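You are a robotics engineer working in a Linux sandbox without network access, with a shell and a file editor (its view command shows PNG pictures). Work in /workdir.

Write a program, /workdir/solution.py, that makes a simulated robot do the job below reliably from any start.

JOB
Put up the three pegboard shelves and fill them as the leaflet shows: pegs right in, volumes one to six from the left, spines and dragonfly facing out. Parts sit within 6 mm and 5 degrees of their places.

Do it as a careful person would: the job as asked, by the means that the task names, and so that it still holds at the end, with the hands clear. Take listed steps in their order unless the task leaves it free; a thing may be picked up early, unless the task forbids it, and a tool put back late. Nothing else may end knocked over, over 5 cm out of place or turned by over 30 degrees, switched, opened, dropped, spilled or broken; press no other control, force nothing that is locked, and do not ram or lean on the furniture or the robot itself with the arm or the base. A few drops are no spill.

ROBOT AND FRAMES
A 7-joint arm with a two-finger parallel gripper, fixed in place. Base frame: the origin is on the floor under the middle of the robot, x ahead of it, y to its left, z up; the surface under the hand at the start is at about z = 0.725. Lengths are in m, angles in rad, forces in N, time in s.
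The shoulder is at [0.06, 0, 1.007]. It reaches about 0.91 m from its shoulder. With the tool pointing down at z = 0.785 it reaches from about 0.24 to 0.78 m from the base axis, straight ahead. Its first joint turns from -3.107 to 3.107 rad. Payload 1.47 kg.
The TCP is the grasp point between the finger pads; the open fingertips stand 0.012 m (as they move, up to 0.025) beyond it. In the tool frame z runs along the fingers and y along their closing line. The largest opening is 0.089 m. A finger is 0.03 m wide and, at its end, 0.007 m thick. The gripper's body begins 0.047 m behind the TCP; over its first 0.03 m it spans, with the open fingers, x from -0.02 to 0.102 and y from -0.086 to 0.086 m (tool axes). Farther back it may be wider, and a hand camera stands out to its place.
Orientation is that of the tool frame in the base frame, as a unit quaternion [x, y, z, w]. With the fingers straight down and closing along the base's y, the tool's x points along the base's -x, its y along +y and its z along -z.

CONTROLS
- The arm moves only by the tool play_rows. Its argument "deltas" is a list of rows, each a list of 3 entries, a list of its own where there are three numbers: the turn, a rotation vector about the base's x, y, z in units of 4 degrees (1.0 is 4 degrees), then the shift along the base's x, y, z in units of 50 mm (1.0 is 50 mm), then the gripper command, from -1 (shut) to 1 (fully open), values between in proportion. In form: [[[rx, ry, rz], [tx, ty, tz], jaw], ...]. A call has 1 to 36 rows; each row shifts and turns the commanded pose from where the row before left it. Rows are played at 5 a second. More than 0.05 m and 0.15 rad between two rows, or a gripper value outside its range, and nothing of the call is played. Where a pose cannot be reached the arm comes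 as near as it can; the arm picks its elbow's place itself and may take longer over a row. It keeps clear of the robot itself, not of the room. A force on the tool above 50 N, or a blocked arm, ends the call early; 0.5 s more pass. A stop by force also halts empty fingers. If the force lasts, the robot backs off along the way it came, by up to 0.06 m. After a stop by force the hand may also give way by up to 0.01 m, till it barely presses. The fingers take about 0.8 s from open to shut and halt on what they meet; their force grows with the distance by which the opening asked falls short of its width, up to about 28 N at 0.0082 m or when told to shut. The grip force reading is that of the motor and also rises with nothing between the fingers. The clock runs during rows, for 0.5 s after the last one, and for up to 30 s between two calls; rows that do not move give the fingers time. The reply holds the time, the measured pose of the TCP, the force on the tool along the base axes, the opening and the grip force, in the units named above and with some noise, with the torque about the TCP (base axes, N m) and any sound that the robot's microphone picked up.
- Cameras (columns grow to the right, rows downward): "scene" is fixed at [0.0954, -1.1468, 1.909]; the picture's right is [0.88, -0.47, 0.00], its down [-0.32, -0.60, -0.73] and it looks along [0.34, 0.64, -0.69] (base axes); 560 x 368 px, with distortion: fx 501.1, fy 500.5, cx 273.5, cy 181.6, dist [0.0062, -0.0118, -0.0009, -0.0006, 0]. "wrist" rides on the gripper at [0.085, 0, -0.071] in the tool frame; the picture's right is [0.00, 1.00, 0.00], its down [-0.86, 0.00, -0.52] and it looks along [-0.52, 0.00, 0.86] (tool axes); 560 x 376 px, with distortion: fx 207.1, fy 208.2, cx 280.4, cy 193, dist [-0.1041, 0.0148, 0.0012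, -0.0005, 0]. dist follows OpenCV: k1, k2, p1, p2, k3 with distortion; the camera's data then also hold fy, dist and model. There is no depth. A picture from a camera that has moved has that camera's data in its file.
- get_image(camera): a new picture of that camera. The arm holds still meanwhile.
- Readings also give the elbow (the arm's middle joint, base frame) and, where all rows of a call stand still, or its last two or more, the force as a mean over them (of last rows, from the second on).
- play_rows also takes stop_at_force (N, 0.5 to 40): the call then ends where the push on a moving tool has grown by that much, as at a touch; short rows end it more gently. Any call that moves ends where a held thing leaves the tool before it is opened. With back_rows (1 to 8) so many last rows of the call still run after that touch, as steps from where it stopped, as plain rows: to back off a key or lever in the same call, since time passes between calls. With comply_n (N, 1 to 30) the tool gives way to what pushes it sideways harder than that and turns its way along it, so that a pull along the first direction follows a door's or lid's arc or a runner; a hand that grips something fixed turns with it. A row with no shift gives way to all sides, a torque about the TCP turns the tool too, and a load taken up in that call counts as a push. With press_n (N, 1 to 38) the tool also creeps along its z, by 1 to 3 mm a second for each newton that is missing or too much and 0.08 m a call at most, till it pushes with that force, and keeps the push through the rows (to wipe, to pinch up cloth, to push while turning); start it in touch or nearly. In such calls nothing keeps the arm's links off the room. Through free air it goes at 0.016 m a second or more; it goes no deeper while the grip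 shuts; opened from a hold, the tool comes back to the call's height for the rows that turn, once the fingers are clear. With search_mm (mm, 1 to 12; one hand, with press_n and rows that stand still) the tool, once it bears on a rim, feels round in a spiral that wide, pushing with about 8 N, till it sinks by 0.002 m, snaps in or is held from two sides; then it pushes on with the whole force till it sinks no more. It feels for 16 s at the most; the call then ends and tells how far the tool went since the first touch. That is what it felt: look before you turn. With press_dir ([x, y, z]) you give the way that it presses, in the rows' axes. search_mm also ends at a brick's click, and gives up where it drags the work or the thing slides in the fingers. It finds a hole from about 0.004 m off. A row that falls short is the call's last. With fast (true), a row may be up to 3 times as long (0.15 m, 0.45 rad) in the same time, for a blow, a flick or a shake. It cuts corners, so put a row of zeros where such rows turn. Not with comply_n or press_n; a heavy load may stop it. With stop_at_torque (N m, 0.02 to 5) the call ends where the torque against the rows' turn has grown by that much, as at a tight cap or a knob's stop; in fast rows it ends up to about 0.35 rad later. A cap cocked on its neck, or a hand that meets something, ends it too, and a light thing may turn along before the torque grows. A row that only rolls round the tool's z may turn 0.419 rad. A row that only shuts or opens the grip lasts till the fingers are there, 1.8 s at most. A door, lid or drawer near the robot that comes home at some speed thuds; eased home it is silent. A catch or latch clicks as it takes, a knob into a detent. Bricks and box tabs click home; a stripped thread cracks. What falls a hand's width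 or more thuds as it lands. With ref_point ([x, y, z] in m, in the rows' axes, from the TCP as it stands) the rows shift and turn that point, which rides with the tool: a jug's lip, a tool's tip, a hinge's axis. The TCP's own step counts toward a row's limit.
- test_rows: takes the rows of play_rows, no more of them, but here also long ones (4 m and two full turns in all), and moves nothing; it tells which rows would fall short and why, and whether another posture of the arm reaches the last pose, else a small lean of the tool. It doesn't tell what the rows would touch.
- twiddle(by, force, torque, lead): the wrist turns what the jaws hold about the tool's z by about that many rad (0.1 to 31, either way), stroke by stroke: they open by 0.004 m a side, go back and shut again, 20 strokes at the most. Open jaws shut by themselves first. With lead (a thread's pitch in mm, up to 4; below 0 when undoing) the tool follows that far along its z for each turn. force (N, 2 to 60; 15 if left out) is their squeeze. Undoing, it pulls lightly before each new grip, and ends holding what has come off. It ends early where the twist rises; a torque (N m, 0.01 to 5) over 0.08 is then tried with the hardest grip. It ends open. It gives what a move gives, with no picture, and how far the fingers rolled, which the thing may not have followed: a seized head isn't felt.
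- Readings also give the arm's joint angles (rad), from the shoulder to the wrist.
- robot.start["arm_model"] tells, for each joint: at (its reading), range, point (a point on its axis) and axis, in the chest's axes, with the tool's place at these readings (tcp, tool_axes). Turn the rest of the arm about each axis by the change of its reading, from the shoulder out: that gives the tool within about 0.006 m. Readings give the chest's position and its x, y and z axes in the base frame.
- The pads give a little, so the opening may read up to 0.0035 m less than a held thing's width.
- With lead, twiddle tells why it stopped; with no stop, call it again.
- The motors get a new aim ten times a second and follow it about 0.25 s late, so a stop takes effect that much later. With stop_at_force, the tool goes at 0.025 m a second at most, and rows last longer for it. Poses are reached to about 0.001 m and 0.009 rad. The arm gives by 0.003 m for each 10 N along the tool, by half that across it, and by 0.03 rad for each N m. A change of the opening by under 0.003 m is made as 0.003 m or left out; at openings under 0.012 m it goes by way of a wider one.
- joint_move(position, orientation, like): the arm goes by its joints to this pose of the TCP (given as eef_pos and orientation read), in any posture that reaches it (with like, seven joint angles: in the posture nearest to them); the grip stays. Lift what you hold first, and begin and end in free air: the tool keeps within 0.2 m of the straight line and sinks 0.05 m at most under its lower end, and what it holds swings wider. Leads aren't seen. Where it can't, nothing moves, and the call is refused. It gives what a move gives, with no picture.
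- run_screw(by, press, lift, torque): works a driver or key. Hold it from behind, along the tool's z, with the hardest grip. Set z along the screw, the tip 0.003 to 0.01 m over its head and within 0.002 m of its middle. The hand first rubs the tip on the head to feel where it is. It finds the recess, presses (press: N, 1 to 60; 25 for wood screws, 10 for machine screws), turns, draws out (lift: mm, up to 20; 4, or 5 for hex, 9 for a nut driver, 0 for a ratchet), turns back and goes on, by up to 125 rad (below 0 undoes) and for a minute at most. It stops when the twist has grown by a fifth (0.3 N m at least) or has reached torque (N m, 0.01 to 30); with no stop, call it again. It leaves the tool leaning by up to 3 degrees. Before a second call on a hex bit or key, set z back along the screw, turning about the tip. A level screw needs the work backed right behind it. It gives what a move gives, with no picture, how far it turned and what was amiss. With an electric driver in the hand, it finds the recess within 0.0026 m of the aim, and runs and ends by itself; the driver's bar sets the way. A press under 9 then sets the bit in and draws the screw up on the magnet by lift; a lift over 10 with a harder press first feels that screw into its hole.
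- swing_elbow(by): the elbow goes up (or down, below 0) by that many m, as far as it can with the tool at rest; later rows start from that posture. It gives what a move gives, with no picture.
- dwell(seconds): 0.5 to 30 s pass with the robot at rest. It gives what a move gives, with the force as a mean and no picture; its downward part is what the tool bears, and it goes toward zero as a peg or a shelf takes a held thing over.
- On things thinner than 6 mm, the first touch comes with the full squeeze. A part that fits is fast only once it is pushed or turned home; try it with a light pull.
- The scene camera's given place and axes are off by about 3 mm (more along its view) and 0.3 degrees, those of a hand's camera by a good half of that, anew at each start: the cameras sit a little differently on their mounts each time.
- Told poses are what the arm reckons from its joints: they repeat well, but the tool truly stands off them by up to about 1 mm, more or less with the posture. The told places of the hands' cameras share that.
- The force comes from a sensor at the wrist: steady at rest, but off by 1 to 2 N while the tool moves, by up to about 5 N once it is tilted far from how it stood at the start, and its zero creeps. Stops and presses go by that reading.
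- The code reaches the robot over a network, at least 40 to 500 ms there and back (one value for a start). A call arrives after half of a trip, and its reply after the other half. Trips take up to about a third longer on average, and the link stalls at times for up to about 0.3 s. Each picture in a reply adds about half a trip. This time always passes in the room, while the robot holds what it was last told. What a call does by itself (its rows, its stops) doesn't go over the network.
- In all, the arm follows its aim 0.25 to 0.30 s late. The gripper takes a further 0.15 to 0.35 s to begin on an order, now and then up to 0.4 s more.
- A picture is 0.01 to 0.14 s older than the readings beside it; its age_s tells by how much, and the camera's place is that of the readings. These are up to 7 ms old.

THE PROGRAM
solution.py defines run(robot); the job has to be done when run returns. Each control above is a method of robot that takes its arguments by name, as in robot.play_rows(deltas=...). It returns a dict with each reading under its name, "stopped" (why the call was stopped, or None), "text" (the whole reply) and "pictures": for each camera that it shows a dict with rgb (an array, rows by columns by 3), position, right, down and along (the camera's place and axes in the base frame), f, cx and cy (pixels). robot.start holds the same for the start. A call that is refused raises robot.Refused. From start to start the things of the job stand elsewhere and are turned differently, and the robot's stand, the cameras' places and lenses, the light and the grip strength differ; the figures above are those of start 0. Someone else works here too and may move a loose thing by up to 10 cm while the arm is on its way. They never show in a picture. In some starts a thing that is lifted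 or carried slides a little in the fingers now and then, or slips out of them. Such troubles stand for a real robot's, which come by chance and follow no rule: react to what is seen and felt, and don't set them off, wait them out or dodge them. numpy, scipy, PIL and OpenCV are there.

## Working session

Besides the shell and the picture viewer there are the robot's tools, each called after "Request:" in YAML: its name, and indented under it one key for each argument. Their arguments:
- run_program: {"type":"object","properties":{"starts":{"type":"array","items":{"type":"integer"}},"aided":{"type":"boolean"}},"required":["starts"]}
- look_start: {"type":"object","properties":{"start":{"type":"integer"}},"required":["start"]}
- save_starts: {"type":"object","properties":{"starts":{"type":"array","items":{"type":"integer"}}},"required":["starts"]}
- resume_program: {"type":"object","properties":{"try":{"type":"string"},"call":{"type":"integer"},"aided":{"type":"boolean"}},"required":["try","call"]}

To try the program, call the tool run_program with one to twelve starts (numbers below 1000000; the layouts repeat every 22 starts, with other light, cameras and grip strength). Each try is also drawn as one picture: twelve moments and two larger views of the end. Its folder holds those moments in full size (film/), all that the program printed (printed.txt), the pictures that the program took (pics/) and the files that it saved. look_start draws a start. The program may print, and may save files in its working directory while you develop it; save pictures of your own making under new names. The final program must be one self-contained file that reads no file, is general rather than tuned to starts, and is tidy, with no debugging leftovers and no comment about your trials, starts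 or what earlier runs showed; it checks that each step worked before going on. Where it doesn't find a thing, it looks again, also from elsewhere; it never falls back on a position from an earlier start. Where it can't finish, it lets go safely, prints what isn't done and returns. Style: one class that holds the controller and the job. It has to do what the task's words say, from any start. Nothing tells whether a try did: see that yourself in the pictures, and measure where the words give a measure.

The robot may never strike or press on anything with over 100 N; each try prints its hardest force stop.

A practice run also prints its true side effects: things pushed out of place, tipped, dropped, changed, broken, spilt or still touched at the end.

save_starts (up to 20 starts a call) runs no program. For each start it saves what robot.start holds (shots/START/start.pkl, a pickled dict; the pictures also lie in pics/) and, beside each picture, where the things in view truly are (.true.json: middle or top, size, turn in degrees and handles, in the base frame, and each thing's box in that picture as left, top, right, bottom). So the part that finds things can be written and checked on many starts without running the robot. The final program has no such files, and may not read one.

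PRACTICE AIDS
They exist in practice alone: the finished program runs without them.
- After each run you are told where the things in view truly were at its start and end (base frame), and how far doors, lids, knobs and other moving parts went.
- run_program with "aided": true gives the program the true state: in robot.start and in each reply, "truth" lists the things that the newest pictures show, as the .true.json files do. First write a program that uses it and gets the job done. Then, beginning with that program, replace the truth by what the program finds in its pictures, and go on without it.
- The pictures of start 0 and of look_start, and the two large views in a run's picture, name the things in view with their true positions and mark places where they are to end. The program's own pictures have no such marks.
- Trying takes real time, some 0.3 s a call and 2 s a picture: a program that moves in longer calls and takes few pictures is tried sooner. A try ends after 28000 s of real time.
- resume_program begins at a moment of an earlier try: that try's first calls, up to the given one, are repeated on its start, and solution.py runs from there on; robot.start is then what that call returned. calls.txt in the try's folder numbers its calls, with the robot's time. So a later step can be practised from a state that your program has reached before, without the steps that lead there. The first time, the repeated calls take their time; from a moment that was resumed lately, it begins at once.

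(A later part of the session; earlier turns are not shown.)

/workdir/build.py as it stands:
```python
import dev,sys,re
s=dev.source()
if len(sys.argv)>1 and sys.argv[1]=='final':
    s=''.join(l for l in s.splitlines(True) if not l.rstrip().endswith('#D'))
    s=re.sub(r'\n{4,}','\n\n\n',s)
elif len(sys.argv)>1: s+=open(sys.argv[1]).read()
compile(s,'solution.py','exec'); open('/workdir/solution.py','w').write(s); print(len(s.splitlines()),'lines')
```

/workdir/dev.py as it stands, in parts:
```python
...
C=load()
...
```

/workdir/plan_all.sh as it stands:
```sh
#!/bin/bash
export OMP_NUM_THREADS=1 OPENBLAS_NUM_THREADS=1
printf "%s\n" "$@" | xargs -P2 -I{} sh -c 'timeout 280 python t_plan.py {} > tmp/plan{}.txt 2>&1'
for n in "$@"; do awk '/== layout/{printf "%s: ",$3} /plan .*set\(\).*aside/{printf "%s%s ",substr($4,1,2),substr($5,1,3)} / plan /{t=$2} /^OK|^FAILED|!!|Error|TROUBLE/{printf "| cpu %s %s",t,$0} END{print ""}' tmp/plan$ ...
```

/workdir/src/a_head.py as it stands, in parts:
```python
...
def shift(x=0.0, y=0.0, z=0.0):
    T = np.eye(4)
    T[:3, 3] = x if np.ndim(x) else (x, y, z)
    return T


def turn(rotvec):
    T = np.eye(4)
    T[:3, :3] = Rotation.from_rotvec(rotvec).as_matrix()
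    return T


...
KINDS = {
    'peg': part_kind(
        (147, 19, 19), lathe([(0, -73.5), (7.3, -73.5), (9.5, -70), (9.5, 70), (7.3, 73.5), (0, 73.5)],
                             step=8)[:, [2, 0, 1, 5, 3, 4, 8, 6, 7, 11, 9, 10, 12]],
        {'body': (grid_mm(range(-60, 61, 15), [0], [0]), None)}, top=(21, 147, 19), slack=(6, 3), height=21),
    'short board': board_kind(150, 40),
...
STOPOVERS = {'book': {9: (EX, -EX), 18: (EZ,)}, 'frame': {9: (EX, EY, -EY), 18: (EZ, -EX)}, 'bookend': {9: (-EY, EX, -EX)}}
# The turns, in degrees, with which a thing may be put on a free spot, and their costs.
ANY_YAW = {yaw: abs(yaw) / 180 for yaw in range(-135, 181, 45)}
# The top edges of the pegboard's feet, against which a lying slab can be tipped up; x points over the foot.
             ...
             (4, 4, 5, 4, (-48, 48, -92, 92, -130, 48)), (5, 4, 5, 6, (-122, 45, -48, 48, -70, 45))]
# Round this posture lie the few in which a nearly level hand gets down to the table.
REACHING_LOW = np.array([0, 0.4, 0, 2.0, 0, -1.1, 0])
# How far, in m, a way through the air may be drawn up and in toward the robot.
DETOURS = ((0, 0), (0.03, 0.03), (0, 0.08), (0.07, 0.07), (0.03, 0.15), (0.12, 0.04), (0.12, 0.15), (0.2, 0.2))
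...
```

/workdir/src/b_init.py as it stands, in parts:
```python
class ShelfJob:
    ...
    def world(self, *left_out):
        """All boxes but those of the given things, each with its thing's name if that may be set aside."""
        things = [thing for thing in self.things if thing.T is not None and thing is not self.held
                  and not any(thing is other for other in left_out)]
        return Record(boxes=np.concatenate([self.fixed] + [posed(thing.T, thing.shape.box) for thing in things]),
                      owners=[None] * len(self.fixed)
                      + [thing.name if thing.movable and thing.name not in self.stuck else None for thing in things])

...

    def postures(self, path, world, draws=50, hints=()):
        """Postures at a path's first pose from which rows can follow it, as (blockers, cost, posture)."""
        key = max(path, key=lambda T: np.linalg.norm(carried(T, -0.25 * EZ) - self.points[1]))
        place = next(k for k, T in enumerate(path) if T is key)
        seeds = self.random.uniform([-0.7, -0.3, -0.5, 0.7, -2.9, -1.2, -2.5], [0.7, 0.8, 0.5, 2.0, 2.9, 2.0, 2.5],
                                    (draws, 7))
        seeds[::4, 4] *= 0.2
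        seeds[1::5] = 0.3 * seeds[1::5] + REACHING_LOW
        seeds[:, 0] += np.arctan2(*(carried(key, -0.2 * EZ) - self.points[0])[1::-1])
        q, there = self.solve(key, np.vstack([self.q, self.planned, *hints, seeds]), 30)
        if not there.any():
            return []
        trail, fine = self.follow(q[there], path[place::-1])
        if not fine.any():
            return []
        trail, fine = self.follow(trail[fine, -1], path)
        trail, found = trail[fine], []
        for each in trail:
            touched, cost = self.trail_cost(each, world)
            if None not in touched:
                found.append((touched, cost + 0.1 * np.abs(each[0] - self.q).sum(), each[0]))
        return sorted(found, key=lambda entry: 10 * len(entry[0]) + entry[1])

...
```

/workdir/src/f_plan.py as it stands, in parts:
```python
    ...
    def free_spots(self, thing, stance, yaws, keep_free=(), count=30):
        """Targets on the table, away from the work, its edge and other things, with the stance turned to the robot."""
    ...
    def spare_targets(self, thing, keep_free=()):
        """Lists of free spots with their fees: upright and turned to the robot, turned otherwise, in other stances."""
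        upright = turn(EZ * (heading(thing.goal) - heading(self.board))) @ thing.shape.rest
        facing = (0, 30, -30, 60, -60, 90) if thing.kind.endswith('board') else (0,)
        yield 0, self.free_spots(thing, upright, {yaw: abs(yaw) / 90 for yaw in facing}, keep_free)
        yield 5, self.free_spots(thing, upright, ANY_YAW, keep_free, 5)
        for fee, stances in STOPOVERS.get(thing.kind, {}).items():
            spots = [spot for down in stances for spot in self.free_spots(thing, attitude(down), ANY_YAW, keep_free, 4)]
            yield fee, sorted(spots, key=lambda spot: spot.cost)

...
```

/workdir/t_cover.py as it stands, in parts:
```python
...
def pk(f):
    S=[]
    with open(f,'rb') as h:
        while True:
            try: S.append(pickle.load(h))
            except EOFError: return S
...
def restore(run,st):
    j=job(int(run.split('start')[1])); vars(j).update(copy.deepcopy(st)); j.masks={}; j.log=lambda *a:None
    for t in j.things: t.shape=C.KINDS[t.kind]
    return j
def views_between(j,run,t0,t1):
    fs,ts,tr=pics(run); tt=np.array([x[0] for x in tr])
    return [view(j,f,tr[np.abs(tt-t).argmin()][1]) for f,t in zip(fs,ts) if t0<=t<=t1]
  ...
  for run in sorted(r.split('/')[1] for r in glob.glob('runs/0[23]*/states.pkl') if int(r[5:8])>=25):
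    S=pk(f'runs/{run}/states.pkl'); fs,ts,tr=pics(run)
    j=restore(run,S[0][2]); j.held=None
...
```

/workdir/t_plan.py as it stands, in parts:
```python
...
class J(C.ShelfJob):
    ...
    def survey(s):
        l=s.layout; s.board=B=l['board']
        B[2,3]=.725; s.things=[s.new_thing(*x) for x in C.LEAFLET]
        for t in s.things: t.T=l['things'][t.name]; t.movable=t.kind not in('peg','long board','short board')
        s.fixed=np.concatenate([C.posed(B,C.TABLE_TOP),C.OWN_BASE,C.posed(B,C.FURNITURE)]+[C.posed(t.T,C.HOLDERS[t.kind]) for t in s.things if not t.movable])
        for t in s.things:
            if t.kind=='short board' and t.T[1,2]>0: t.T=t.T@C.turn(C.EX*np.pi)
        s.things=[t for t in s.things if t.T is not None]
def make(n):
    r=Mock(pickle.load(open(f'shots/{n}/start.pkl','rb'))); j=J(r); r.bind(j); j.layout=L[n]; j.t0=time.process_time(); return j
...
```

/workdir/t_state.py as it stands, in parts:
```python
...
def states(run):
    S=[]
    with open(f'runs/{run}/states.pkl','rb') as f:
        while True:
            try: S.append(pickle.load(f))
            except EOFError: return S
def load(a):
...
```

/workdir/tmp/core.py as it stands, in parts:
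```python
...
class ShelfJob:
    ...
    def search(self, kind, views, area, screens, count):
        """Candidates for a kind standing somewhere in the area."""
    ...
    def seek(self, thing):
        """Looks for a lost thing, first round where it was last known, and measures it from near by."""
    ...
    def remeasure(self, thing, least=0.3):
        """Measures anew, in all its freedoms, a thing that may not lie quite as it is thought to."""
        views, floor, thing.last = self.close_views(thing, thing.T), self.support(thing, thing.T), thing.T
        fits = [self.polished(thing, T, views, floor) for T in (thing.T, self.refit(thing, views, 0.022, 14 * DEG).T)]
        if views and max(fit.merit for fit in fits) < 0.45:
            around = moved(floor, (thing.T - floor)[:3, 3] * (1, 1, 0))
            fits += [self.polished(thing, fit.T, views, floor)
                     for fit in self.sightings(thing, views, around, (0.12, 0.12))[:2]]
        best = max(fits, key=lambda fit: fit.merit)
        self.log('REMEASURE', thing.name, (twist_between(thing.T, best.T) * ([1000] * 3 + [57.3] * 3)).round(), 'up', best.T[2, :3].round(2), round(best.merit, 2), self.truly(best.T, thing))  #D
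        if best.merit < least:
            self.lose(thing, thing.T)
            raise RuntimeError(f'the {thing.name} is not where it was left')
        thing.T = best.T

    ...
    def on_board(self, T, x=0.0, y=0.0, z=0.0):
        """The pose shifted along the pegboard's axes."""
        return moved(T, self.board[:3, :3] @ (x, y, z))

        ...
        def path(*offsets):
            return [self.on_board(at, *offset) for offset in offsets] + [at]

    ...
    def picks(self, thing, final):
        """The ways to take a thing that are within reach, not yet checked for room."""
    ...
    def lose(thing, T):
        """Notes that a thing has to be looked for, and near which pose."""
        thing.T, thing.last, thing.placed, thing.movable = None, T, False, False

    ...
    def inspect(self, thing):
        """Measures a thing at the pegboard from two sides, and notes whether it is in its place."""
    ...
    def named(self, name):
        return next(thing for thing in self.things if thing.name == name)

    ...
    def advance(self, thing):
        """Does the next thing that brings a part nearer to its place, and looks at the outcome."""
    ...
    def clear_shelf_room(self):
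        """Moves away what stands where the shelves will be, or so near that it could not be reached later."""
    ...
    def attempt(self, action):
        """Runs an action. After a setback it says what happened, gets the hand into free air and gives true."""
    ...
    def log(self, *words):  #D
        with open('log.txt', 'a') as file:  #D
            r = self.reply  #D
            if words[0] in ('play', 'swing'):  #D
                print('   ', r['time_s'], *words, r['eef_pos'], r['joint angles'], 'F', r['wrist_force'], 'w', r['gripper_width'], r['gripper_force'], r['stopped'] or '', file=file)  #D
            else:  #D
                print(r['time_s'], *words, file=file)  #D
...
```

```bash
cd /workdir && python - <<'E'
import glob,re,numpy as np
for f in sorted(glob.glob('runs/032_start*/log.txt')+glob.glob('runs/030_start1*/log.txt')):
    last='';out=[];pl=[]
    for l in open(f):
        m=re.match(r'([\d.]+) plan (.*?) \((set\(\).*)',l)
        if m:
            last=m.group(2)+('*' if 'aside' in l else '')
            if 'left bookend' in last: pl.append(re.findall(r'\[[-\d., ]+\]',m.group(3))[0]+('' if '*' in last else re.findall(r'\[[-\d., ]+\]',m.group(3))[-1]+re.findall(r'\[[-\d., ]+\]',m.group(3))[1]))
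        m=re.search(r'swing like \[(.*?)\]',l)
        if m:
            q=np.array(m.group(1).split(),float)
            if (q[1]>1.0 or abs(q[2])>1.3) and last not in [o[0] for o in out]: out.append((last,q[1:3].tolist()))
    print(f[5:17],out,pl)
E
```

```text
030_start105 [('volume 3*', [0.87, 1.41]), ('volume 1*', [0.91, 1.43]), ('vase*', [0.87, 1.86]), ('peg 1', [0.47, 1.31]), ('peg 2', [0.89, 1.55]), ('peg 4', [1.37, 1.63]), ('peg 5', [0.47, 1.57]), ('volume 5*', [0.61, -1.31]), ('left board', [-0.5, -1.73]), ('right board', [0.98, 1.36]), ('left bookend', [1.28, 1.45]), ('volume 2*', [-0.31, 1.67]), ('volume 3', [0.52, 1.51]), ('volume 4', [1.06, 1.75]), ('volume 5', [1.51, 2.28]), ('volume 6', [-0.81, 1.55]), ('right bookend*', [0.73, -1.62]), ('right bookend', [0.93, -1.35]), ('frame', [0.8, -1.44]), ('vase', [0.14, -1.72])] ['[0.345, -0.631]', '[0.763, -0.011][0.56, -0.74, -0.37][0.0, 0.0, 14.0]']
030_start106 [('', [-0.41, -1.55]), ('volume 1*', [0.93, 1.39]), ('volume 3*', [0.86, 1.47]), ('peg 1', [0.64, 1.5]), ('peg 4', [0.35, 1.57]), ('volume 5*', [0.89, 1.49]), ('right board', [-0.67, -1.65]), ('volume 1', [0.74, 1.68]), ('volume 2', [0.44, -1.47]), ('volume 3', [0.71, 1.38]), ('volume 4', [-0.63, -1.48]), ('volume 5', [0.46, 1.61]), ('volume 6', [0.9, -1.59]), ('right bookend', [0.91, 1.47]), ('plant', [0.43, 1.4]), ('vase', [-0.59, 1.53])] ['[0.763, 0.04][0.92, -0.09, -0.37][0.0, 0.0, 0.0]']
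030_start107 [('', [-0.83, -1.41]), ('volume 1*', [0.81, 1.36]), ('volume 3*', [1.0, 1.42]), ('peg 2', [-0.75, -1.36]), ('peg 3', [0.93, 1.52]), ('peg 6', [0.95, 1.55]), ('left bookend', [1.28, -1.52]), ('volume 1', [0.25, -1.36]), ('volume 3', [0.49, -1.49]), ('volume 4', [0.41, -1.35]), ('volume 5', [1.39, 2.12]), ('right bookend', [0.85, 1.43]), ('plant', [0.16, 1.95]), ('vase', [0.7, -1.59])] ['[0.436, -0.471]', '[0.763, 0.089][0.42, -0.83, -0.37][0.0, 0.0, -14.0]', '[0.763, 0.089][0.94, 0.02, -0.34][0.0, 0.0, 0.0]']
030_start108 [('plant*', [0.59, 1.77]), ('peg 1', [0.36, -1.44]), ('peg 2', [0.32, 1.32]), ('volume 5*', [0.47, 1.45]), ('left board', [0.6, -1.31]), ('right board', [1.02, 1.43]), ('left bookend', [1.16, 1.55]), ('right bookend*', [0.89, 1.39]), ('volume 3', [0.9, 1.72]), ('volume 5', [1.08, 1.44]), ('right bookend', [0.29, -1.36]), ('plant', [0.35, -1.61]), ('vase', [0.66, -1.46])] ['[0.405, -0.361]', '[0.762, -0.011][0.77, -0.51, -0.37][0.0, 0.0, 14.0]', '[0.762, -0.011][0.94, -0.05, -0.34][0.0, 0.0, 0.0]']
030_start109 [('', [-0.45, -1.51]), ('volume 1*', [0.84, 1.44]), ('volume 3*', [0.84, 1.32]), ('peg 1', [0.5, 1.58]), ('plant*', [1.23, 2.04]), ('peg 3', [-0.11, 1.35]), ('peg 5', [0.73, -1.99]), ('volume 5*', [0.92, -1.48]), ('left bookend', [1.33, -1.55]), ('volume 1', [0.28, -1.4]), ('volume 2', [0.72, -1.4]), ('volume 3', [-0.49, 1.64]), ('volume 4', [0.45, -1.46]), ('volume 5', [0.58, 1.35]), ('right bookend', [0.66, 1.42]), ('plant', [0.36, -1.33])] ['[0.436, -0.469]', '[0.762, 0.091][0.4, -0.84, -0.37][0.0, 0.0, -14.0]', '[0.762, 0.091][0.94, 0.01, -0.34][0.0, 0.0, 0.0]']
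030_start110 [('', [-0.46, -1.53]), ('plant*', [1.0, 1.36]), ('volume 3*', [0.81, 1.48]), ('peg 3', [0.44, -1.38]), ('peg 4', [0.34, 1.43]), ('peg 5', [0.77, 1.61]), ('peg 6', [0.38, 1.64]), ('volume 5*', [0.58, 1.4]), ('left board', [0.88, 1.51]), ('left bookend', [1.01, -1.48]), ('volume 1', [-0.4, -1.34]), ('volume 3', [0.54, -1.32]), ('volume 4', [-0.42, 1.58]), ('volume 5', [-0.8, -1.42]), ('volume 6', [0.64, 1.46]), ('plant', [0.62, 1.63]), ('vase*', [1.02, 2.04]), ('frame', [0.67, -1.36]), ('vase', [-0.62, -1.64])] ['[0.435, -0.471]', '[0.762, 0.089][0.38, -0.85, -0.37][0.0, 0.0, -14.0]']
030_start111 [('', [-0.45, -1.51]), ('plant*', [1.16, 1.99]), ('long board', [0.83, 1.31]), ('volume 5*', [0.75, 1.47]), ('left bookend', [0.45, 1.81]), ('volume 1', [0.47, -1.38]), ('volume 2', [0.59, -1.67]), ('volume 4', [1.0, -1.46]), ('volume 5', [1.29, 1.57]), ('volume 6', [0.03, 1.32]), ('right bookend', [0.29, 2.18]), ('plant', [0.78, -1.51]), ('vase', [1.12, 1.48])] ['[0.762, 0.091][0.74, 0.37, -0.56][0.0, 0.0, 0.0]']
030_start112 [('', [-0.44, -1.52]), ('peg 1', [0.75, 1.74]), ('volume 3*', [0.83, 1.35]), ('peg 4', [0.52, 1.41]), ('peg 5', [1.24, 1.87]), ('peg 6', [1.04, 1.63]), ('vase*', [0.54, 1.87]), ('volume 1', [-0.57, -1.44]), ('volume 2', [-0.66, 1.48]), ('volume 3', [1.18, 1.66]), ('volume 5', [0.15, 1.39]), ('volume 6', [-0.92, 1.4]), ('right bookend', [0.77, 1.47]), ('vase', [0.83, 1.39])] ['[0.763, 0.142][0.91, 0.16, -0.37][0.0, 0.0, 0.0]']
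030_start113 [('', [0.59, -1.64]), ('left bookend*', [1.32, -0.59]), ('peg 1', [0.98, 1.73]), ('volume 5*', [1.06, 1.75]), ('peg 3', [1.13, 1.7]), ('peg 4', [0.49, 1.75]), ('peg 5', [0.68, 1.81]), ('volume 1*', [0.52, 1.4]), ('volume 6*', [0.87, 1.44]), ('volume 4*', [0.39, 1.59]), ('volume 2', [0.71, 1.68]), ('volume 3', [0.91, 1.74]), ('right bookend', [0.81, 2.92]), ('frame', [0.63, 1.44])] ['[0.287, -0.659]', '[0.317, -0.749]']
030_start114 [('', [-0.75, -1.43]), ('volume 1*', [0.83, 1.34]), ('peg 3', [0.93, 1.67]), ('peg 4', [0.6, 1.72]), ('peg 5', [1.11, 1.56]), ('plant*', [0.75, 1.98]), ('left board', [0.72, 1.36]), ('left bookend', [0.44, -1.54]), ('volume 1', [-0.94, -1.37]), ('volume 5', [0.93, 1.92]), ('volume 6', [-0.42, 1.51]), ('right bookend*', [0.75, -1.38]), ('right bookend', [0.43, -1.35]), ('plant', [0.57, -1.38]), ('frame', [1.05, 1.24]), ('vase', [1.07, 1.98])] ['[0.344, -0.36]', '[0.762, 0.139][0.39, -0.84, -0.37][0.0, 0.0, -14.0]', '[0.762, 0.139][0.74, -0.56, -0.37][0.0, 0.0, 14.0]', '[0.762, 0.139][0.94, -0.05, -0.34][0.0, 0.0, 0.0]']
030_start115 [('', [-0.13, 1.45]), ('plant*', [0.58, 1.78]), ('peg 1', [0.54, 1.82]), ('peg 2', [0.42, -1.45]), ('peg 3', [0.47, -1.69]), ('peg 4', [0.97, -1.65]), ('peg 5', [0.63, 1.67]), ('long board', [0.9, 1.37]), ('volume 4*', [0.96, 1.49]), ('right board', [1.23, 1.75]), ('volume 2', [0.4, -1.36]), ('volume 3', [-0.35, -1.42]), ('volume 5', [0.62, 1.36]), ('volume 6', [0.28, 1.54]), ('right bookend*', [0.39, -1.4]), ('right bookend', [0.98, -1.51]), ('frame', [0.83, -1.74])] ['[0.405, -0.069]', '[0.762, 0.041][0.56, -0.43, -0.71][0.0, 0.0, -26.0]', '[0.762, 0.041][0.84, 0.09, -0.53][0.0, 0.0, 0.0]']
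032_start223 [('', [-0.38, -1.49]), ('peg 2', [0.45, -1.67]), ('volume 5*', [0.61, -1.52]), ('peg 3', [0.63, 1.59]), ('peg 4', [0.42, 1.42]), ('volume 1*', [0.82, 1.44]), ('left board', [0.42, 1.34]), ('right board', [0.52, 1.63]), ('volume 1', [0.71, 1.62]), ('volume 3', [0.46, 1.31]), ('volume 4', [-0.44, -1.34]), ('volume 5', [0.79, -1.53]), ('volume 6', [-1.14, -1.41]), ('right bookend', [0.88, 1.49]), ('vase', [0.39, -1.41])] ['[0.374, -0.27]', '[0.761, -0.01][0.8, -0.21, -0.56][0.0, 0.0, 26.0]', '[0.761, -0.01][0.97, -0.04, -0.22][0.0, 0.0, 0.0]']
032_start226 [('', [-0.37, -1.5]), ('volume 1*', [0.77, 1.37]), ('volume 6*', [0.87, 1.41]), ('vase*', [0.89, 1.37]), ('plant*', [0.87, 1.73]), ('peg 1', [0.41, -1.46]), ('peg 2', [0.7, 1.42]), ('volume 3*', [0.61, 1.5]), ('peg 3', [0.71, 1.69]), ('peg 4', [0.98, 1.63]), ('peg 6', [0.46, 1.52]), ('volume 5*', [1.02, 1.58]), ('left board', [1.01, -1.61]), ('right board', [0.14, -1.83]), ('left bookend', [1.37, -1.6]), ('volume 2', [0.44, -1.46]), ('volume 3', [0.64, -1.64]), ('volume 6', [0.62, 1.49]), ('right bookend', [1.06, 1.58]), ('frame', [0.69, 1.73]), ('vase', [0.31, -1.47])] ['[0.406, -0.34]', '[0.763, 0.041][0.67, -0.64, -0.37][0.0, 0.0, 0.0]']
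032_start227 [('', [-0.93, -1.38]), ('volume 3*', [0.89, 1.31]), ('peg 1', [0.66, 1.52]), ('plant*', [1.27, 2.04]), ('peg 5', [1.37, 1.9]), ('peg 6', [1.26, 1.65]), ('volume 5*', [0.87, 1.52]), ('volume 1', [-1.06, -1.35]), ('volume 2', [-0.79, -1.45]), ('volume 5', [0.45, -1.56]), ('right bookend', [0.72, 1.32]), ('vase', [0.46, 1.36])] ['[0.556, -0.36]', '[0.375, 0.3]', '[0.762, 0.141][0.8, 0.46, -0.37][0.0, 0.0, -14.0]', '[0.762, 0.141][0.8, 0.46, -0.37][0.0, 0.0, -14.0]']
032_start228 [('', [-0.9, -1.43]), ('volume 5*', [1.01, 1.45]), ('peg 1', [0.71, 1.78]), ('peg 2', [0.75, 1.75]), ('peg 3', [1.08, 1.69]), ('peg 4', [0.35, 1.57]), ('volume 1*', [0.47, -1.37]), ('left board', [0.59, 1.33]), ('right board', [0.12, 1.46]), ('volume 2', [0.42, -1.51]), ('volume 5', [0.42, 1.33]), ('volume 6', [-0.71, -1.45]), ('right bookend', [-0.84, 1.71]), ('vase', [0.41, -2.94])] ['[0.406, -0.341]', '[0.762, 0.04][0.49, -0.79, -0.37][0.0, 0.0, -14.0]']
032_start229 [('', [-0.74, -1.44]), ('volume 3*', [0.88, 1.35]), ('right bookend*', [0.62, 1.69]), ('peg 1', [0.57, 1.63]), ('volume 4*', [0.75, 1.57]), ('peg 4', [0.53, 1.73]), ('peg 5', [0.92, 1.69]), ('plant*', [1.17, 2.05]), ('left bookend', [1.05, 1.5]), ('volume 1', [1.34, 1.88]), ('volume 2', [0.81, 1.75]), ('volume 3', [0.59, -1.53]), ('volume 4', [0.26, -1.55]), ('volume 5', [0.72, -1.69]), ('volume 6', [0.46, -1.46]), ('right bookend', [0.51, -1.62]), ('frame', [1.04, 1.54]), ('vase', [1.02, 1.7])] ['[0.495, -0.359]', '[0.762, 0.141][0.55, -0.75, -0.37][0.0, 0.0, -14.0]', '[0.762, 0.141][0.94, 0.04, -0.34][0.0, 0.0, 0.0]']
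032_start230 [('', [-0.56, -1.53]), ('volume 3*', [0.94, 1.34]), ('volume 4*', [0.93, 1.38]), ('peg 2', [0.67, 1.72]), ('peg 3', [0.58, -1.4]), ('volume 5*', [-0.22, 1.61]), ('peg 4', [1.37, 1.67]), ('long board*', [0.92, 1.4]), ('peg 5', [-0.23, -1.51]), ('peg 6', [0.66, 1.71]), ('volume 1*', [-0.73, -1.62]), ('left board', [-0.34, -1.42]), ('right board', [0.37, -1.45]), ('right board*', [0.59, 1.44])] []
032_start231 [('', [-0.44, -1.49]), ('volume 3*', [0.96, 1.5]), ('vase*', [0.73, 2.12]), ('peg 3', [-0.6, -1.45]), ('volume 5*', [0.46, 1.37]), ('left board', [-0.57, -1.66]), ('right board', [0.44, -1.35]), ('left bookend', [0.66, 1.48]), ('volume 2', [0.41, -1.34]), ('volume 3', [-0.37, 1.62]), ('volume 4', [0.4, 1.48]), ('volume 5', [0.89, 1.31]), ('volume 6', [0.93, 1.63]), ('right bookend', [0.31, 1.91]), ('plant', [1.37, 1.74]), ('vase', [0.74, 1.67])] ['[0.255, -0.49]', '[0.762, 0.04][0.38, -0.85, -0.37][0.0, 0.0, 0.0]']
032_start236 [('', [-0.82, -1.44]), ('peg 1', [0.13, 1.5]), ('peg 4', [0.99, 1.63]), ('volume 5*', [0.91, 1.52]), ('right board', [-0.53, -1.75]), ('volume 1*', [0.98, -1.49]), ('left bookend', [1.2, -1.32]), ('volume 2', [0.42, -1.52]), ('volume 3', [0.64, 1.32]), ('volume 4', [0.56, -1.32]), ('volume 5', [0.64, -2.0]), ('volume 6', [0.61, -1.68]), ('right bookend', [0.59, 1.39]), ('frame', [0.61, -1.62])] ['[0.345, -0.731]', '[0.762, 0.039][0.52, -0.77, -0.37][0.0, 0.0, 14.0]']
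032_start237 [('volume 3*', [0.94, 1.5]), ('left bookend*', [1.05, 1.16]), ('volume 1*', [1.22, 1.6]), ('vase*', [1.05, 1.91]), ('long board', [1.22, 1.52]), ('volume 5*', [0.74, 1.36]), ('left board', [-0.91, -1.6]), ('right board', [0.98, 1.37]), ('volume 1', [0.69, -1.31]), ('volume 2', [0.72, 1.83]), ('volume 2*', [-0.27, -1.71]), ('volume 3', [0.87, -1.5]), ('volume 4', [-0.68, -1.62]), ('volume 6', [1.06, -1.58]), ('right bookend*', [0.74, -1.62]), ('right bookend', [0.94, 1.6]), ('frame', [0.81, -1.44]), ('vase', [-0.85, -1.75])] ['[0.315, -0.509]', '[0.762, -0.009][0.51, -0.66, -0.56][0.0, 0.0, 14.0]', '[0.762, -0.009][0.94, -0.05, -0.34][0.0, 0.0, 0.0]']
032_start238 [('', [-0.39, -1.49]), ('volume 1*', [0.97, 1.43]), ('peg 2', [0.84, 1.72]), ('left board', [0.74, -1.43]), ('right board', [-0.76, -1.41]), ('left bookend', [0.2, -1.48]), ('volume 1', [0.42, -1.37]), ('volume 2', [-0.07, 1.67]), ('volume 3', [-0.37, 1.56]), ('volume 4', [-0.73, -1.42]), ('volume 5', [0.48, 1.61]), ('volume 6', [-1.11, -1.37]), ('right bookend', [0.88, 1.51]), ('plant', [0.43, 1.39]), ('frame', [1.59, 1.73]), ('vase', [0.64, 1.56])] ['[0.436, -0.31]', '[0.763, 0.04][0.55, -0.75, -0.37][0.0, 0.0, -14.0]']
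032_start239 [('', [-0.83, -1.41]), ('volume 1*', [0.78, 1.33]), ('peg 2', [-0.63, -1.34]), ('peg 3', [0.48, -1.49]), ('peg 4', [0.55, 1.37]), ('peg 5', [0.54, -1.31]), ('peg 6', [0.72, -1.76]), ('left board', [-0.24, -1.34]), ('left bookend', [1.33, -1.55]), ('volume 1', [0.6, -1.69]), ('volume 3', [-0.13, -1.57]), ('volume 4', [-0.92, -1.31]), ('volume 4*', [1.06, 1.67]), ('volume 5', [-0.37, 1.56]), ('volume 6', [1.27, 1.1]), ('right bookend', [1.04, -1.53]), ('plant', [-0.93, -1.36]), ('vase', [-0.73, -1.56])] ['[0.435, -0.471]', '[0.761, 0.089][0.41, -0.83, -0.37][0.0, 0.0, -14.0]']
032_start240 [('plant*', [0.37, 1.59]), ('peg 1', [0.71, 1.46]), ('peg 2', [1.02, 1.76]), ('volume 5*', [0.43, 1.66]), ('peg 3', [1.02, 1.66]), ('peg 4', [0.47, 1.74]), ('left board', [0.45, 1.34]), ('volume 1*', [0.87, 1.68])] []
```

```bash
cd /workdir && export OMP_NUM_THREADS=1 OPENBLAS_NUM_THREADS=1; python - <<'E'
p='src/b_init.py'; s=open(p).read()
s=s.replace('''        seeds[1::5] = 0.3 * seeds[1::5] + REACHING_LOW
''','').replace("draws=50, hints","draws=40, hints")
open(p,'w').write(s)
p='src/a_head.py'; s=open(p).read()
s=s.replace('''# Round this posture lie the few in which a nearly level hand gets down to the table.
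REACHING_LOW = np.array([0, 0.4, 0, 2.0, 0, -1.1, 0])
''','')
open(p,'w').write(s)
E
cat > tmp/d9e.py <<'E'
import sys; sys.path.insert(0,'/workdir')
from t_plan import *
n=9
j=make(n); vars(j).update(pickle.load(open(f'tmp/d9_2.pkl','rb'))); thing=j.named('left bookend')
for t in j.things: t.shape=C.KINDS[t.kind]
j.things=[t for t in j.things if t.placed or t is thing]; w=j.world(thing)
for r in map(float,sys.argv[1:]):
  for yaw in (0,10,20,30,45,-20):
    b=-0.95; thing.T=C.shift(0.06+r*np.cos(b),r*np.sin(b),.765)@C.turn(C.EZ*(b+yaw*C.DEG)); out=[]
    for p in j.picks(thing,True):
        if not -.4<(thing.T@p.hold.T)[2,2]: continue
        while len(p.checks)>1 and None not in p.blockers: p.checks.pop(0)(thing,p,w)
        if None in p.blockers: out.append('x'); continue
        f=j.postures(p.path,w,120); out.append((len(f),f and round(float(f[0][1]),1),f and f[0][2][[1,2,4]].round(1).tolist()))
    print(r,yaw,out)
E
timeout 200 python tmp/d9e.py .4 .48 .56 > tmp/a.txt 2>&1 & cd /workdir; timeout 200 python tmp/d9e.py .63 .7 .77 > tmp/b.txt 2>&1; wait; cat tmp/a.txt tmp/b.txt | cut -c1-200
```

```text
0.4 0 [(0, [], []), (0, [], []), (0, [], []), (34, 1.7, [1.2, 1.1, -0.5]), (30, 1.7, [1.1, 1.0, -0.4]), (30, 3.6, [1.1, 1.0, -0.4])]
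0.4 10 [(0, [], []), (0, [], []), (0, [], []), (33, 1.5, [1.0, -0.7, 0.2]), (23, 1.3, [1.0, -0.8, 0.2]), (26, 2.8, [1.2, -1.2, 0.4])]
0.4 20 [(1, 3.9, [-1.0, -1.3, 3.0]), (0, [], []), (0, [], []), (25, 1.0, [1.0, -0.6, 0.0]), (40, 0.9, [1.0, -0.6, -0.0]), (26, 1.8, [1.0, -0.6, -0.0])]
0.4 30 [(4, 4.1, [-1.1, -1.5, 3.0]), (1, 3.0, [-1.1, -1.3, 2.4]), (0, [], []), (37, 0.7, [0.9, -0.5, -0.2]), (33, 0.7, [0.9, -0.5, -0.2]), (35, 1.1, [1.0, -0.6, -0.2])]
0.4 45 [(48, 1.1, [0.4, -0.1, -1.6]), (59, 1.0, [0.3, -0.0, -1.6]), (13, 2.6, [-1.1, -1.4, 0.8]), (39, 0.7, [0.8, -0.6, -0.3]), (39, 0.7, [0.8, -0.5, -0.3]), (35, 0.7, [0.9, -0.6, -0.3])]
0.4 -20 [(0, [], []), (0, [], []), (0, [], []), (38, 0.8, [1.0, 0.7, -0.0]), (34, 0.8, [1.0, 0.6, 0.0]), (36, 1.6, [1.0, 0.7, 0.0])]
0.48 0 [(1, 2.9, [1.3, -1.5, -0.4]), (0, [], []), (0, [], [])]
0.48 10 [(4, 2.9, [-0.2, -0.5, 2.8]), (2, 2.1, [1.5, 1.7, 0.5]), (0, [], [])]
0.48 20 [(10, 1.5, [-0.2, -0.6, 2.3]), (28, 1.2, [0.2, 0.3, -0.8]), (5, 1.9, [-0.2, -0.5, 2.4]), 'x', 'x']
0.48 30 [(47, 1.0, [0.3, 0.0, -1.2]), (69, 0.9, [0.3, 0.1, -1.2]), (21, 1.3, [-0.2, -0.9, 2.0]), 'x', 'x', 'x']
0.48 45 [(98, 0.8, [0.5, -0.2, -1.5]), (94, 0.8, [0.5, -0.2, -1.5]), (90, 0.8, [0.5, 0.0, -1.5]), (35, 2.5, [0.9, -0.6, -0.2]), (43, 2.4, [0.8, -0.6, -0.2]), 'x']
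0.48 -20 [(7, 2.2, [-0.2, 0.5, -2.3]), (6, 2.0, [-0.3, 0.6, -2.3]), (7, 2.4, [-0.3, 0.7, -2.4]), 'x', 'x']
0.56 0 [(1, 2.2, [1.6, 1.6, 0.4]), (1, 2.1, [1.5, -1.6, -0.5]), (0, [], [])]
0.56 10 [(12, 1.8, [0.0, -0.7, 2.7]), (17, 1.7, [1.2, 1.5, 0.4]), (9, 2.6, [0.0, -0.6, 2.8])]
0.56 20 [(24, 0.5, [0.1, -0.7, 2.3]), (23, 0.6, [0.0, -0.6, 2.3]), (13, 0.6, [0.1, -0.8, 2.4])]
0.56 30 [(55, 0.7, [0.1, -0.9, 2.1]), (75, 0.4, [0.1, -0.6, 2.0]), (32, 0.5, [0.1, -0.8, 2.1])]
0.56 45 [(95, 0.3, [0.2, -0.6, 1.7]), (94, 0.3, [0.2, -0.6, 1.7]), (87, 0.4, [0.3, -0.7, 1.8])]
0.56 -20 [(19, 1.3, [0.1, 0.6, -2.3]), (16, 1.1, [0.0, 0.7, -2.3]), (13, 1.3, [0.1, 0.7, -2.4])]
0.63 0 [(0, [], []), (1, 1.7, [1.3, 1.5, 0.5]), (0, [], [])]
0.63 10 [(28, 1.5, [0.3, -0.5, 2.6]), (15, 1.3, [0.3, -0.6, 2.6]), (15, 2.0, [0.3, -0.8, 2.7])]
0.63 20 [(28, 0.4, [0.3, -0.6, 2.3]), (26, 0.4, [0.3, -0.6, 2.3]), (22, 0.4, [0.3, -0.6, 2.4])]
0.63 30 [(41, 0.3, [0.3, -0.6, 2.1]), (45, 0.3, [0.3, -0.5, 2.0]), (22, 0.3, [0.3, -0.6, 2.2])]
0.63 45 [(48, 0.3, [0.4, -0.6, 1.8]), (54, 0.3, [0.4, -0.6, 1.8]), (37, 0.3, [0.4, -0.5, 1.9])]
0.63 -20 [(23, 0.9, [0.3, 0.4, -2.3]), (29, 1.0, [0.3, 0.7, -2.3]), (24, 1.0, [0.3, 0.7, -2.4])]
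0.7 0 [(0, [], []), (1, 1.7, [1.4, -1.5, -0.5]), (0, [], [])]
0.7 10 [(27, 1.1, [0.5, -0.4, 2.6]), (36, 1.0, [0.4, -0.4, 2.6]), (29, 1.6, [0.5, -0.5, 2.7])]
0.7 20 [(33, 0.4, [0.5, -0.6, 2.3]), (31, 0.4, [0.5, -0.6, 2.3]), (25, 0.4, [0.5, -0.5, 2.4])]
0.7 30 [(55, 0.3, [0.5, -0.6, 2.1]), (43, 0.3, [0.5, -0.6, 2.1]), (36, 0.4, [0.5, -0.4, 2.1])]
0.7 45 [(50, 0.3, [0.6, -0.5, 1.8]), (54, 0.3, [0.6, -0.5, 1.8]), (34, 0.3, [0.6, -0.6, 1.9])]
0.7 -20 [(25, 0.9, [0.5, 0.4, -2.3]), (42, 0.8, [0.4, 0.2, -2.2]), (30, 0.9, [0.4, 0.3, -2.4])]
0.77 0 [(2, 1.8, [1.4, -1.5, -0.6]), (9, 1.5, [1.2, 1.3, 0.6]), (2, 3.2, [1.6, -1.6, -0.3])]
0.77 10 [(35, 0.8, [0.7, -0.3, 2.4]), (32, 0.8, [0.7, -0.5, 2.4]), (22, 1.4, [0.7, -0.4, 2.6])]
0.77 20 [(57, 0.4, [0.7, -0.5, 2.2]), (63, 0.4, [0.7, -0.6, 2.2]), (25, 0.4, [0.7, -0.4, 2.4])]
0.77 30 [(63, 0.3, [0.8, -0.6, 2.1]), (51, 0.3, [0.7, -0.5, 2.0]), (39, 0.4, [0.8, -0.6, 2.2])]
0.77 45 [(44, 0.4, [0.8, -0.5, 1.8]), (48, 0.3, [0.9, -0.6, 1.9]), (37, 0.4, [0.9, -0.5, 2.0])]
0.77 -20 [(45, 0.9, [0.6, 0.2, -2.1]), (50, 0.9, [0.6, 0.2, -2.1]), (24, 0.9, [0.6, 0.1, -2.3])]
```

```bash
cd /workdir && export OMP_NUM_THREADS=1 OPENBLAS_NUM_THREADS=1; python - <<'E'
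p='src/f_plan.py'; s=open(p).read()
s=s.replace('''        facing = (0, 30, -30, 60, -60, 90) if thing.kind.endswith('board') else (0,)
        yield 0, self.free_spots(thing, upright, {yaw: abs(yaw) / 90 for yaw in facing}, keep_free)
''','''        yield 0, self.free_spots(thing, upright, {yaw: abs(yaw) / 90 for yaw in FACINGS.get(thing.kind, (0,))}, keep_free)
''')
open(p,'w').write(s)
p='src/a_head.py'; s=open(p).read()
s=s.replace('''# The turns, in degrees, with which a thing may be put on a free spot, and their costs.
''','''# The turns, in degrees from facing the robot, with which a part is best put on a free spot. The wrist cannot
# get a nearly level hand down to a bookend that faces the robot squarely.
FACINGS = dict.fromkeys(('short board', 'long board'), (0, 30, -30, 60, -60, 90)) | {'bookend': (30, -30)}
# All turns with which a thing may be put there, and their costs.
''')
open(p,'w').write(s)
E
cat > t_plan_part.py <<'E'
"""mock: pegs and boards are put up at once, then only the bookends and the rest are planned"""
from t_plan import *
for n in sys.argv[1:]:
    j=make(int(n)); j.survey(); print('== layout',n)
    for t in j.things:
        if t.kind in C.HOLDERS: t.T,t.placed=t.goal,True
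    j.clear_shelf_room()
    for t in j.things:
        if t.kind=='book' and j.named('left bookend').placed: t.T,t.placed,t.movable=t.goal,True,False
        for k in range(6):
            if not t.placed: j.attempt(lambda:j.advance(t))
        if not t.placed: print('FAILED',t.name)
E
(timeout 280 python t_plan_part.py 0 1 2 3 4 5 6 7 8 9 > tmp/a.txt 2>&1 &  timeout 280 python t_plan_part.py 10 11 12 13 14 15 16 17 18 19 > tmp/b.txt 2>&1; wait); cat tmp/a.txt tmp/b.txt | awk '/== layout/{printf "\n%s: ",$3} /plan .*set\(\).*aside/{printf "%s%s ",substr($4,1,2),substr($5,1,3)} /plan (left|right) bookend \(set/&&!/aside/{printf "<%s%s> ",substr($4,1,1),$7}  /^OK|^FAILED|!!|Error|TROUBLE/{printf "| %s",$0}' | sed 's/(se//g' | cut -c1-200
```

```text
0: vo1 vo3 vo5 leboo vo2 pl pl <l3.1,> riboo <r7.7,> fr 
1: vo1 vo3 vo5 vo4 leboo <l4.8,> riboo <r7.0,> 
2: vo4 vo1 vo2 vo6 | !!jointmove volume 6| !!jointmove volume 6| !!jointmove volume 6| !!jointmove volume 6| !!jointmove volume 6| !!jointmove volume 6pl va <l4.3,> riboo <r7.7,> 
3: vo5 vo3 leboo <l11.3,> | !!jointmove left bookend| !!jointmove left bookend| !!jointmove left bookendriboo <r7.3,> | 300 26 TROUBLE there is no way to take the plant to its place | 302 26 TROUBLE t
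4: vo1 vo3 vo4 leboo <l3.6,> riboo <r7.6,> 
5: vo4 vo1 vo3 fr va <l4.7,> riboo <r7.0,> | 402 35 TROUBLE the arm found no way there 
6: vo1 vo4 leboo <l3.5,> <r9.3,> | 399 27 TROUBLE there is no way to take the vase to its place | 399 28 TROUBLE there is no way to take the vase to its place | 399 29 TROUBLE there is no way to take 
7: vo4 vo1 vo2 | !!jointmove volume 2| !!jointmove volume 2| !!jointmove volume 2| !!jointmove volume 2| !!jointmove volume 2| !!jointmove volume 2| !!jointmove volume 2| !!jointmove volume 2vo3 leboo
8: 
plan: vo2 | !!jointmove volume 2| !!jointmove volume 2| !!jointmove volume 2| !!jointmove volume 2| !!jointmove volume 2| !!jointmove volume 2| !!jointmove volume 2vo5 vo3 vo4 vo6 leboo <l4.0,> fr 
11: vo1 vo3 vo5 vo6 vo4 leboo <l5.5,> <r9.0,> 
12: vo4 vo3 vo5 pl | 144 17 TROUBLE there is no way to take the left bookend to its place | 145 17 TROUBLE there is no way to take the left bookend to its place | 145 17 TROUBLE there is no way to tak
13: vo3 vo6 | !!jointmove volume 6| !!jointmove volume 6| !!jointmove volume 6| !!jointmove volume 6| !!jointmove volume 6| !!jointmove volume 6| !!jointmove volume 6| !!jointmove volume 6| !!jointmov
14: vo3 vo6 | !!jointmove volume 6| !!jointmove volume 6| !!jointmove volume 6| !!jointmove volume 6| !!jointmove volume 6vo4 va leboo <l2.3,> riboo <r9.1,> 
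15: vo2 vo3 vo4 vo5 <l12.1,> | !!jointmove left bookend| !!jointmove left bookend| !!jointmove left bookend| !!jointmove left bookend| !!jointmove left bookend| !!jointmove left bookendriboo <r7.1,> 
16: vo4 vo6 leboo | !!jointmove left bookend| !!jointmove left bookend| !!jointmove left bookend| !!jointmove left bookend| !!jointmove left bookend| !!jointmove left bookend| !!jointmove left bookend
17: vo1 vo3 vo4 vo5 | 136 7 TROUBLE there is no way to take the left bookend to its place | 136 7 TROUBLE there is no way to take the left bookend to its place | 136 8 TROUBLE there is no way to take 
```

```bash
cd /workdir && rm t_plan_part.py; timeout 570 ./plan_all.sh 12 13 14 15 16 17 2>&1 | sed -E 's/(\| cpu [0-9]+ !!jointmove [a-z]+( [a-z0-9]+)?)(\| cpu [0-9]+ !!jointmove [a-z]+( [a-z0-9]+)?)+/\1+/g' | cut -c1-220; for n in 12 13 14 15 16 17; do tail -2 tmp/plan$n.txt | tr '\n' ' '; grep -c jointmove tmp/plan$n.txt; done
```

```text
12: vo4 leboo vo5 pl vo3 va loboa | cpu 68 OK 1401 682
13: vo3 vo6 vo5 pl vo1 fr | cpu 63 OK 1339 658
14: vo3 vo6 va riboo vo5 | cpu 31 !!jointmove left board+ | cpu 67 OK 
15: vo2 vo3 vo4 vo5 pl loboa leboo | cpu 37 !!jointmove left bookend+ | cpu 59 OK 1415 691
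16: vo6 leboo | cpu 33 !!jointmove left bookend+| cpu 33 !!join
17: vo3 leboo vo1 vo4 vo5 va loboa vo5 va vo2 riboo | cpu 57 OK 1473 732
All parts are in their places. OK 1401 682 0
All parts are in their places. OK 1339 658 0
All parts are in their places. OK 1404 678 7
All parts are in their places. OK 1415 691 4
All parts are in their places. OK 1529 739 12
All parts are in their places. OK 1473 732 0
```

```bash
cd /workdir && export OMP_NUM_THREADS=1 OPENBLAS_NUM_THREADS=1; cat > tmp/i.py <<'E'
import sys; sys.path.insert(0,'/workdir')
from t_cover import *
import time
for a in sys.argv[1:]:
    run,tc,t,name,dx,dy=a.split(':'); run=run.replace('_','_start'); t=float(t); name=name.replace('_',' ')
    S=pk(f'runs/{run}/states.pkl'); st=min(S,key=lambda s:abs(s[0]-float(tc)))[2]
    j=restore(run,st); j.held=None; th=j.named(name); th.T=j.on_board(th.goal,float(dx)/1000)@C.shift(y=float(dy)/1000)
    vs=views_between(j,run,t-25,t+.5)[-2:]
    j.views_of=lambda *a,**k:vs; j.set_jaws=lambda w:None; j.truly=lambda *a:''; j.checkpoint=lambda *a:None
    j.log=lambda *w:print('   ',*w) if w[0] in('INSPECT','REMEASURE','refit','FOUND') else None
    print(a); t0=time.process_time()
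    try: j.inspect(th)
    except RuntimeError as e: print(e)
    if 'board' in name:
        j.lose(th,th.T); j.look_over=lambda f:[]
        try: j.seek(th); print('placed',th.placed)
        except RuntimeError as e: print(e)
    print(round(time.process_time()-t0),'s')
E
(timeout 200 python tmp/i.py 032_223:2121:2205:right_bookend:-20:30 032_230:2259:2327:right_board:0:0 > tmp/a.txt 2>&1 & timeout 200 python tmp/i.py 032_237:1125:1183:volume_1:0:0 032_240:831:891:left_board:0:0 > tmp/b.txt 2>&1; wait); cat tmp/a.txt tmp/b.txt | cut -c1-170 | head -50
```

```text
032_223:2121:2205:right_bookend:-20:30
    refit right bookend 2 0.011 [1.9 0.9 0.  0.  0.  0.2] 0.34 133 
    refit right bookend 1 0.002 [-0.3 -0.3  0.  -0.  -0.   1.3] 0.3 63 
    refit right bookend 1 0.022 [-12.7 -10.6   0.    0.    0.   -0.1] 0.34 59 
    refit right bookend 2 0.022 [ 1.8  0.9  0.  -0.  -0.   0.2] 0.33 135 
    REMEASURE right bookend [ 19.   0. -16.   0.  90.  -0.] up [ 1.   -0.    0.03] 0.63 
    INSPECT right bookend [ -1.4 -29.7 -16.1   0.3  90.   -0.3] False 
3 s
032_230:2259:2327:right_board:0:0
    refit right board 2 0.011 [-1.   4.4  0.  -0.  -0.  -1.2] 0.49 146 
    refit right board 1 0.002 [ 0.7  0.1  0.  -0.   0.  -0.1] 0.44 73 
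    refit right board 1 0.022 [ 0.7  0.1  0.  -0.   0.  -0.3] 0.44 73 
    INSPECT right board [-1.1  4.4  0.  -0.  -0.  -1.2] True 
    FOUND right board [ 0.759 -0.287  0.98 ] up [0.03 0.   1.  ] 0.48 [ 1.    0.   -0.03  0.01  1.  ] 
placed True
0 s
032_237:1125:1183:volume_1:0:0
    refit volume 1 2 0.011 [-7.  -1.2  0.   0.   0.   0.1] 0.23 162 
    refit volume 1 1 0.002 [4.3 0.2 0.  0.  0.  0.4] 0.28 108 
    refit volume 1 1 0.022 [-22.1   0.2   0.    0.   -0.    0.2] 0.55 99 
    refit volume 1 2 0.022 [-7.9 -1.5  0.  -0.  -0.  -6.1] 0.16 148 
    REMEASURE volume 1 [-29.  -1.  -1.  -0.   0.   0.] up [ 0.03 -0.    1.  ] 0.37 
the volume 1 is not where it was left
4 s
032_240:831:891:left_board:0:0
    refit left board 2 0.011 [ 2.2 -1.1  0.   0.   0.  -0.5] 0.34 133 
    refit left board 1 0.002 [-0.  -0.2  0.  -0.  -0.   0.1] 0.5 75 
    refit left board 1 0.022 [-0.  -0.2  0.  -0.   0.   0.1] 0.51 75 
    refit left board 2 0.022 [ 2.1 -1.7  0.   0.   0.  -0.2] 0.34 128 
    REMEASURE left board [ 0. -1.  3.  0.  2. -0.] up [0. 0. 1.] 0.39 
    INSPECT left board [ 0.5 -0.7  3.5  0.2  1.7 -0.3] True 
    FOUND left board [0.762 0.139 0.903] up [0. 0. 1.] 0.39 [ 1.    0.   -0.03  0.    0.  ] 
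placed True
4 s
```

```bash
cd /workdir && cp -r src old/src_v2j_run034 && python build.py final && python t_lint.py; python build.py && wc -l solution.py && python -c "import ast;ast.parse(open('/workdir/solution.py').read())"; df -h /workdir | tail -1
```

```text
2770 lines
unused arg check_arm thing
unused arg check_onward world
field never read weight 983
long lines []
['            print(trouble)', "        print('Not done: ' + ', '.join(undone) if undone else 'All parts are in their places.')"]
classes ['ShelfJob']
2845 lines
2845 solution.py
/dev/vda        252G  7.9G   74G  10% /
```

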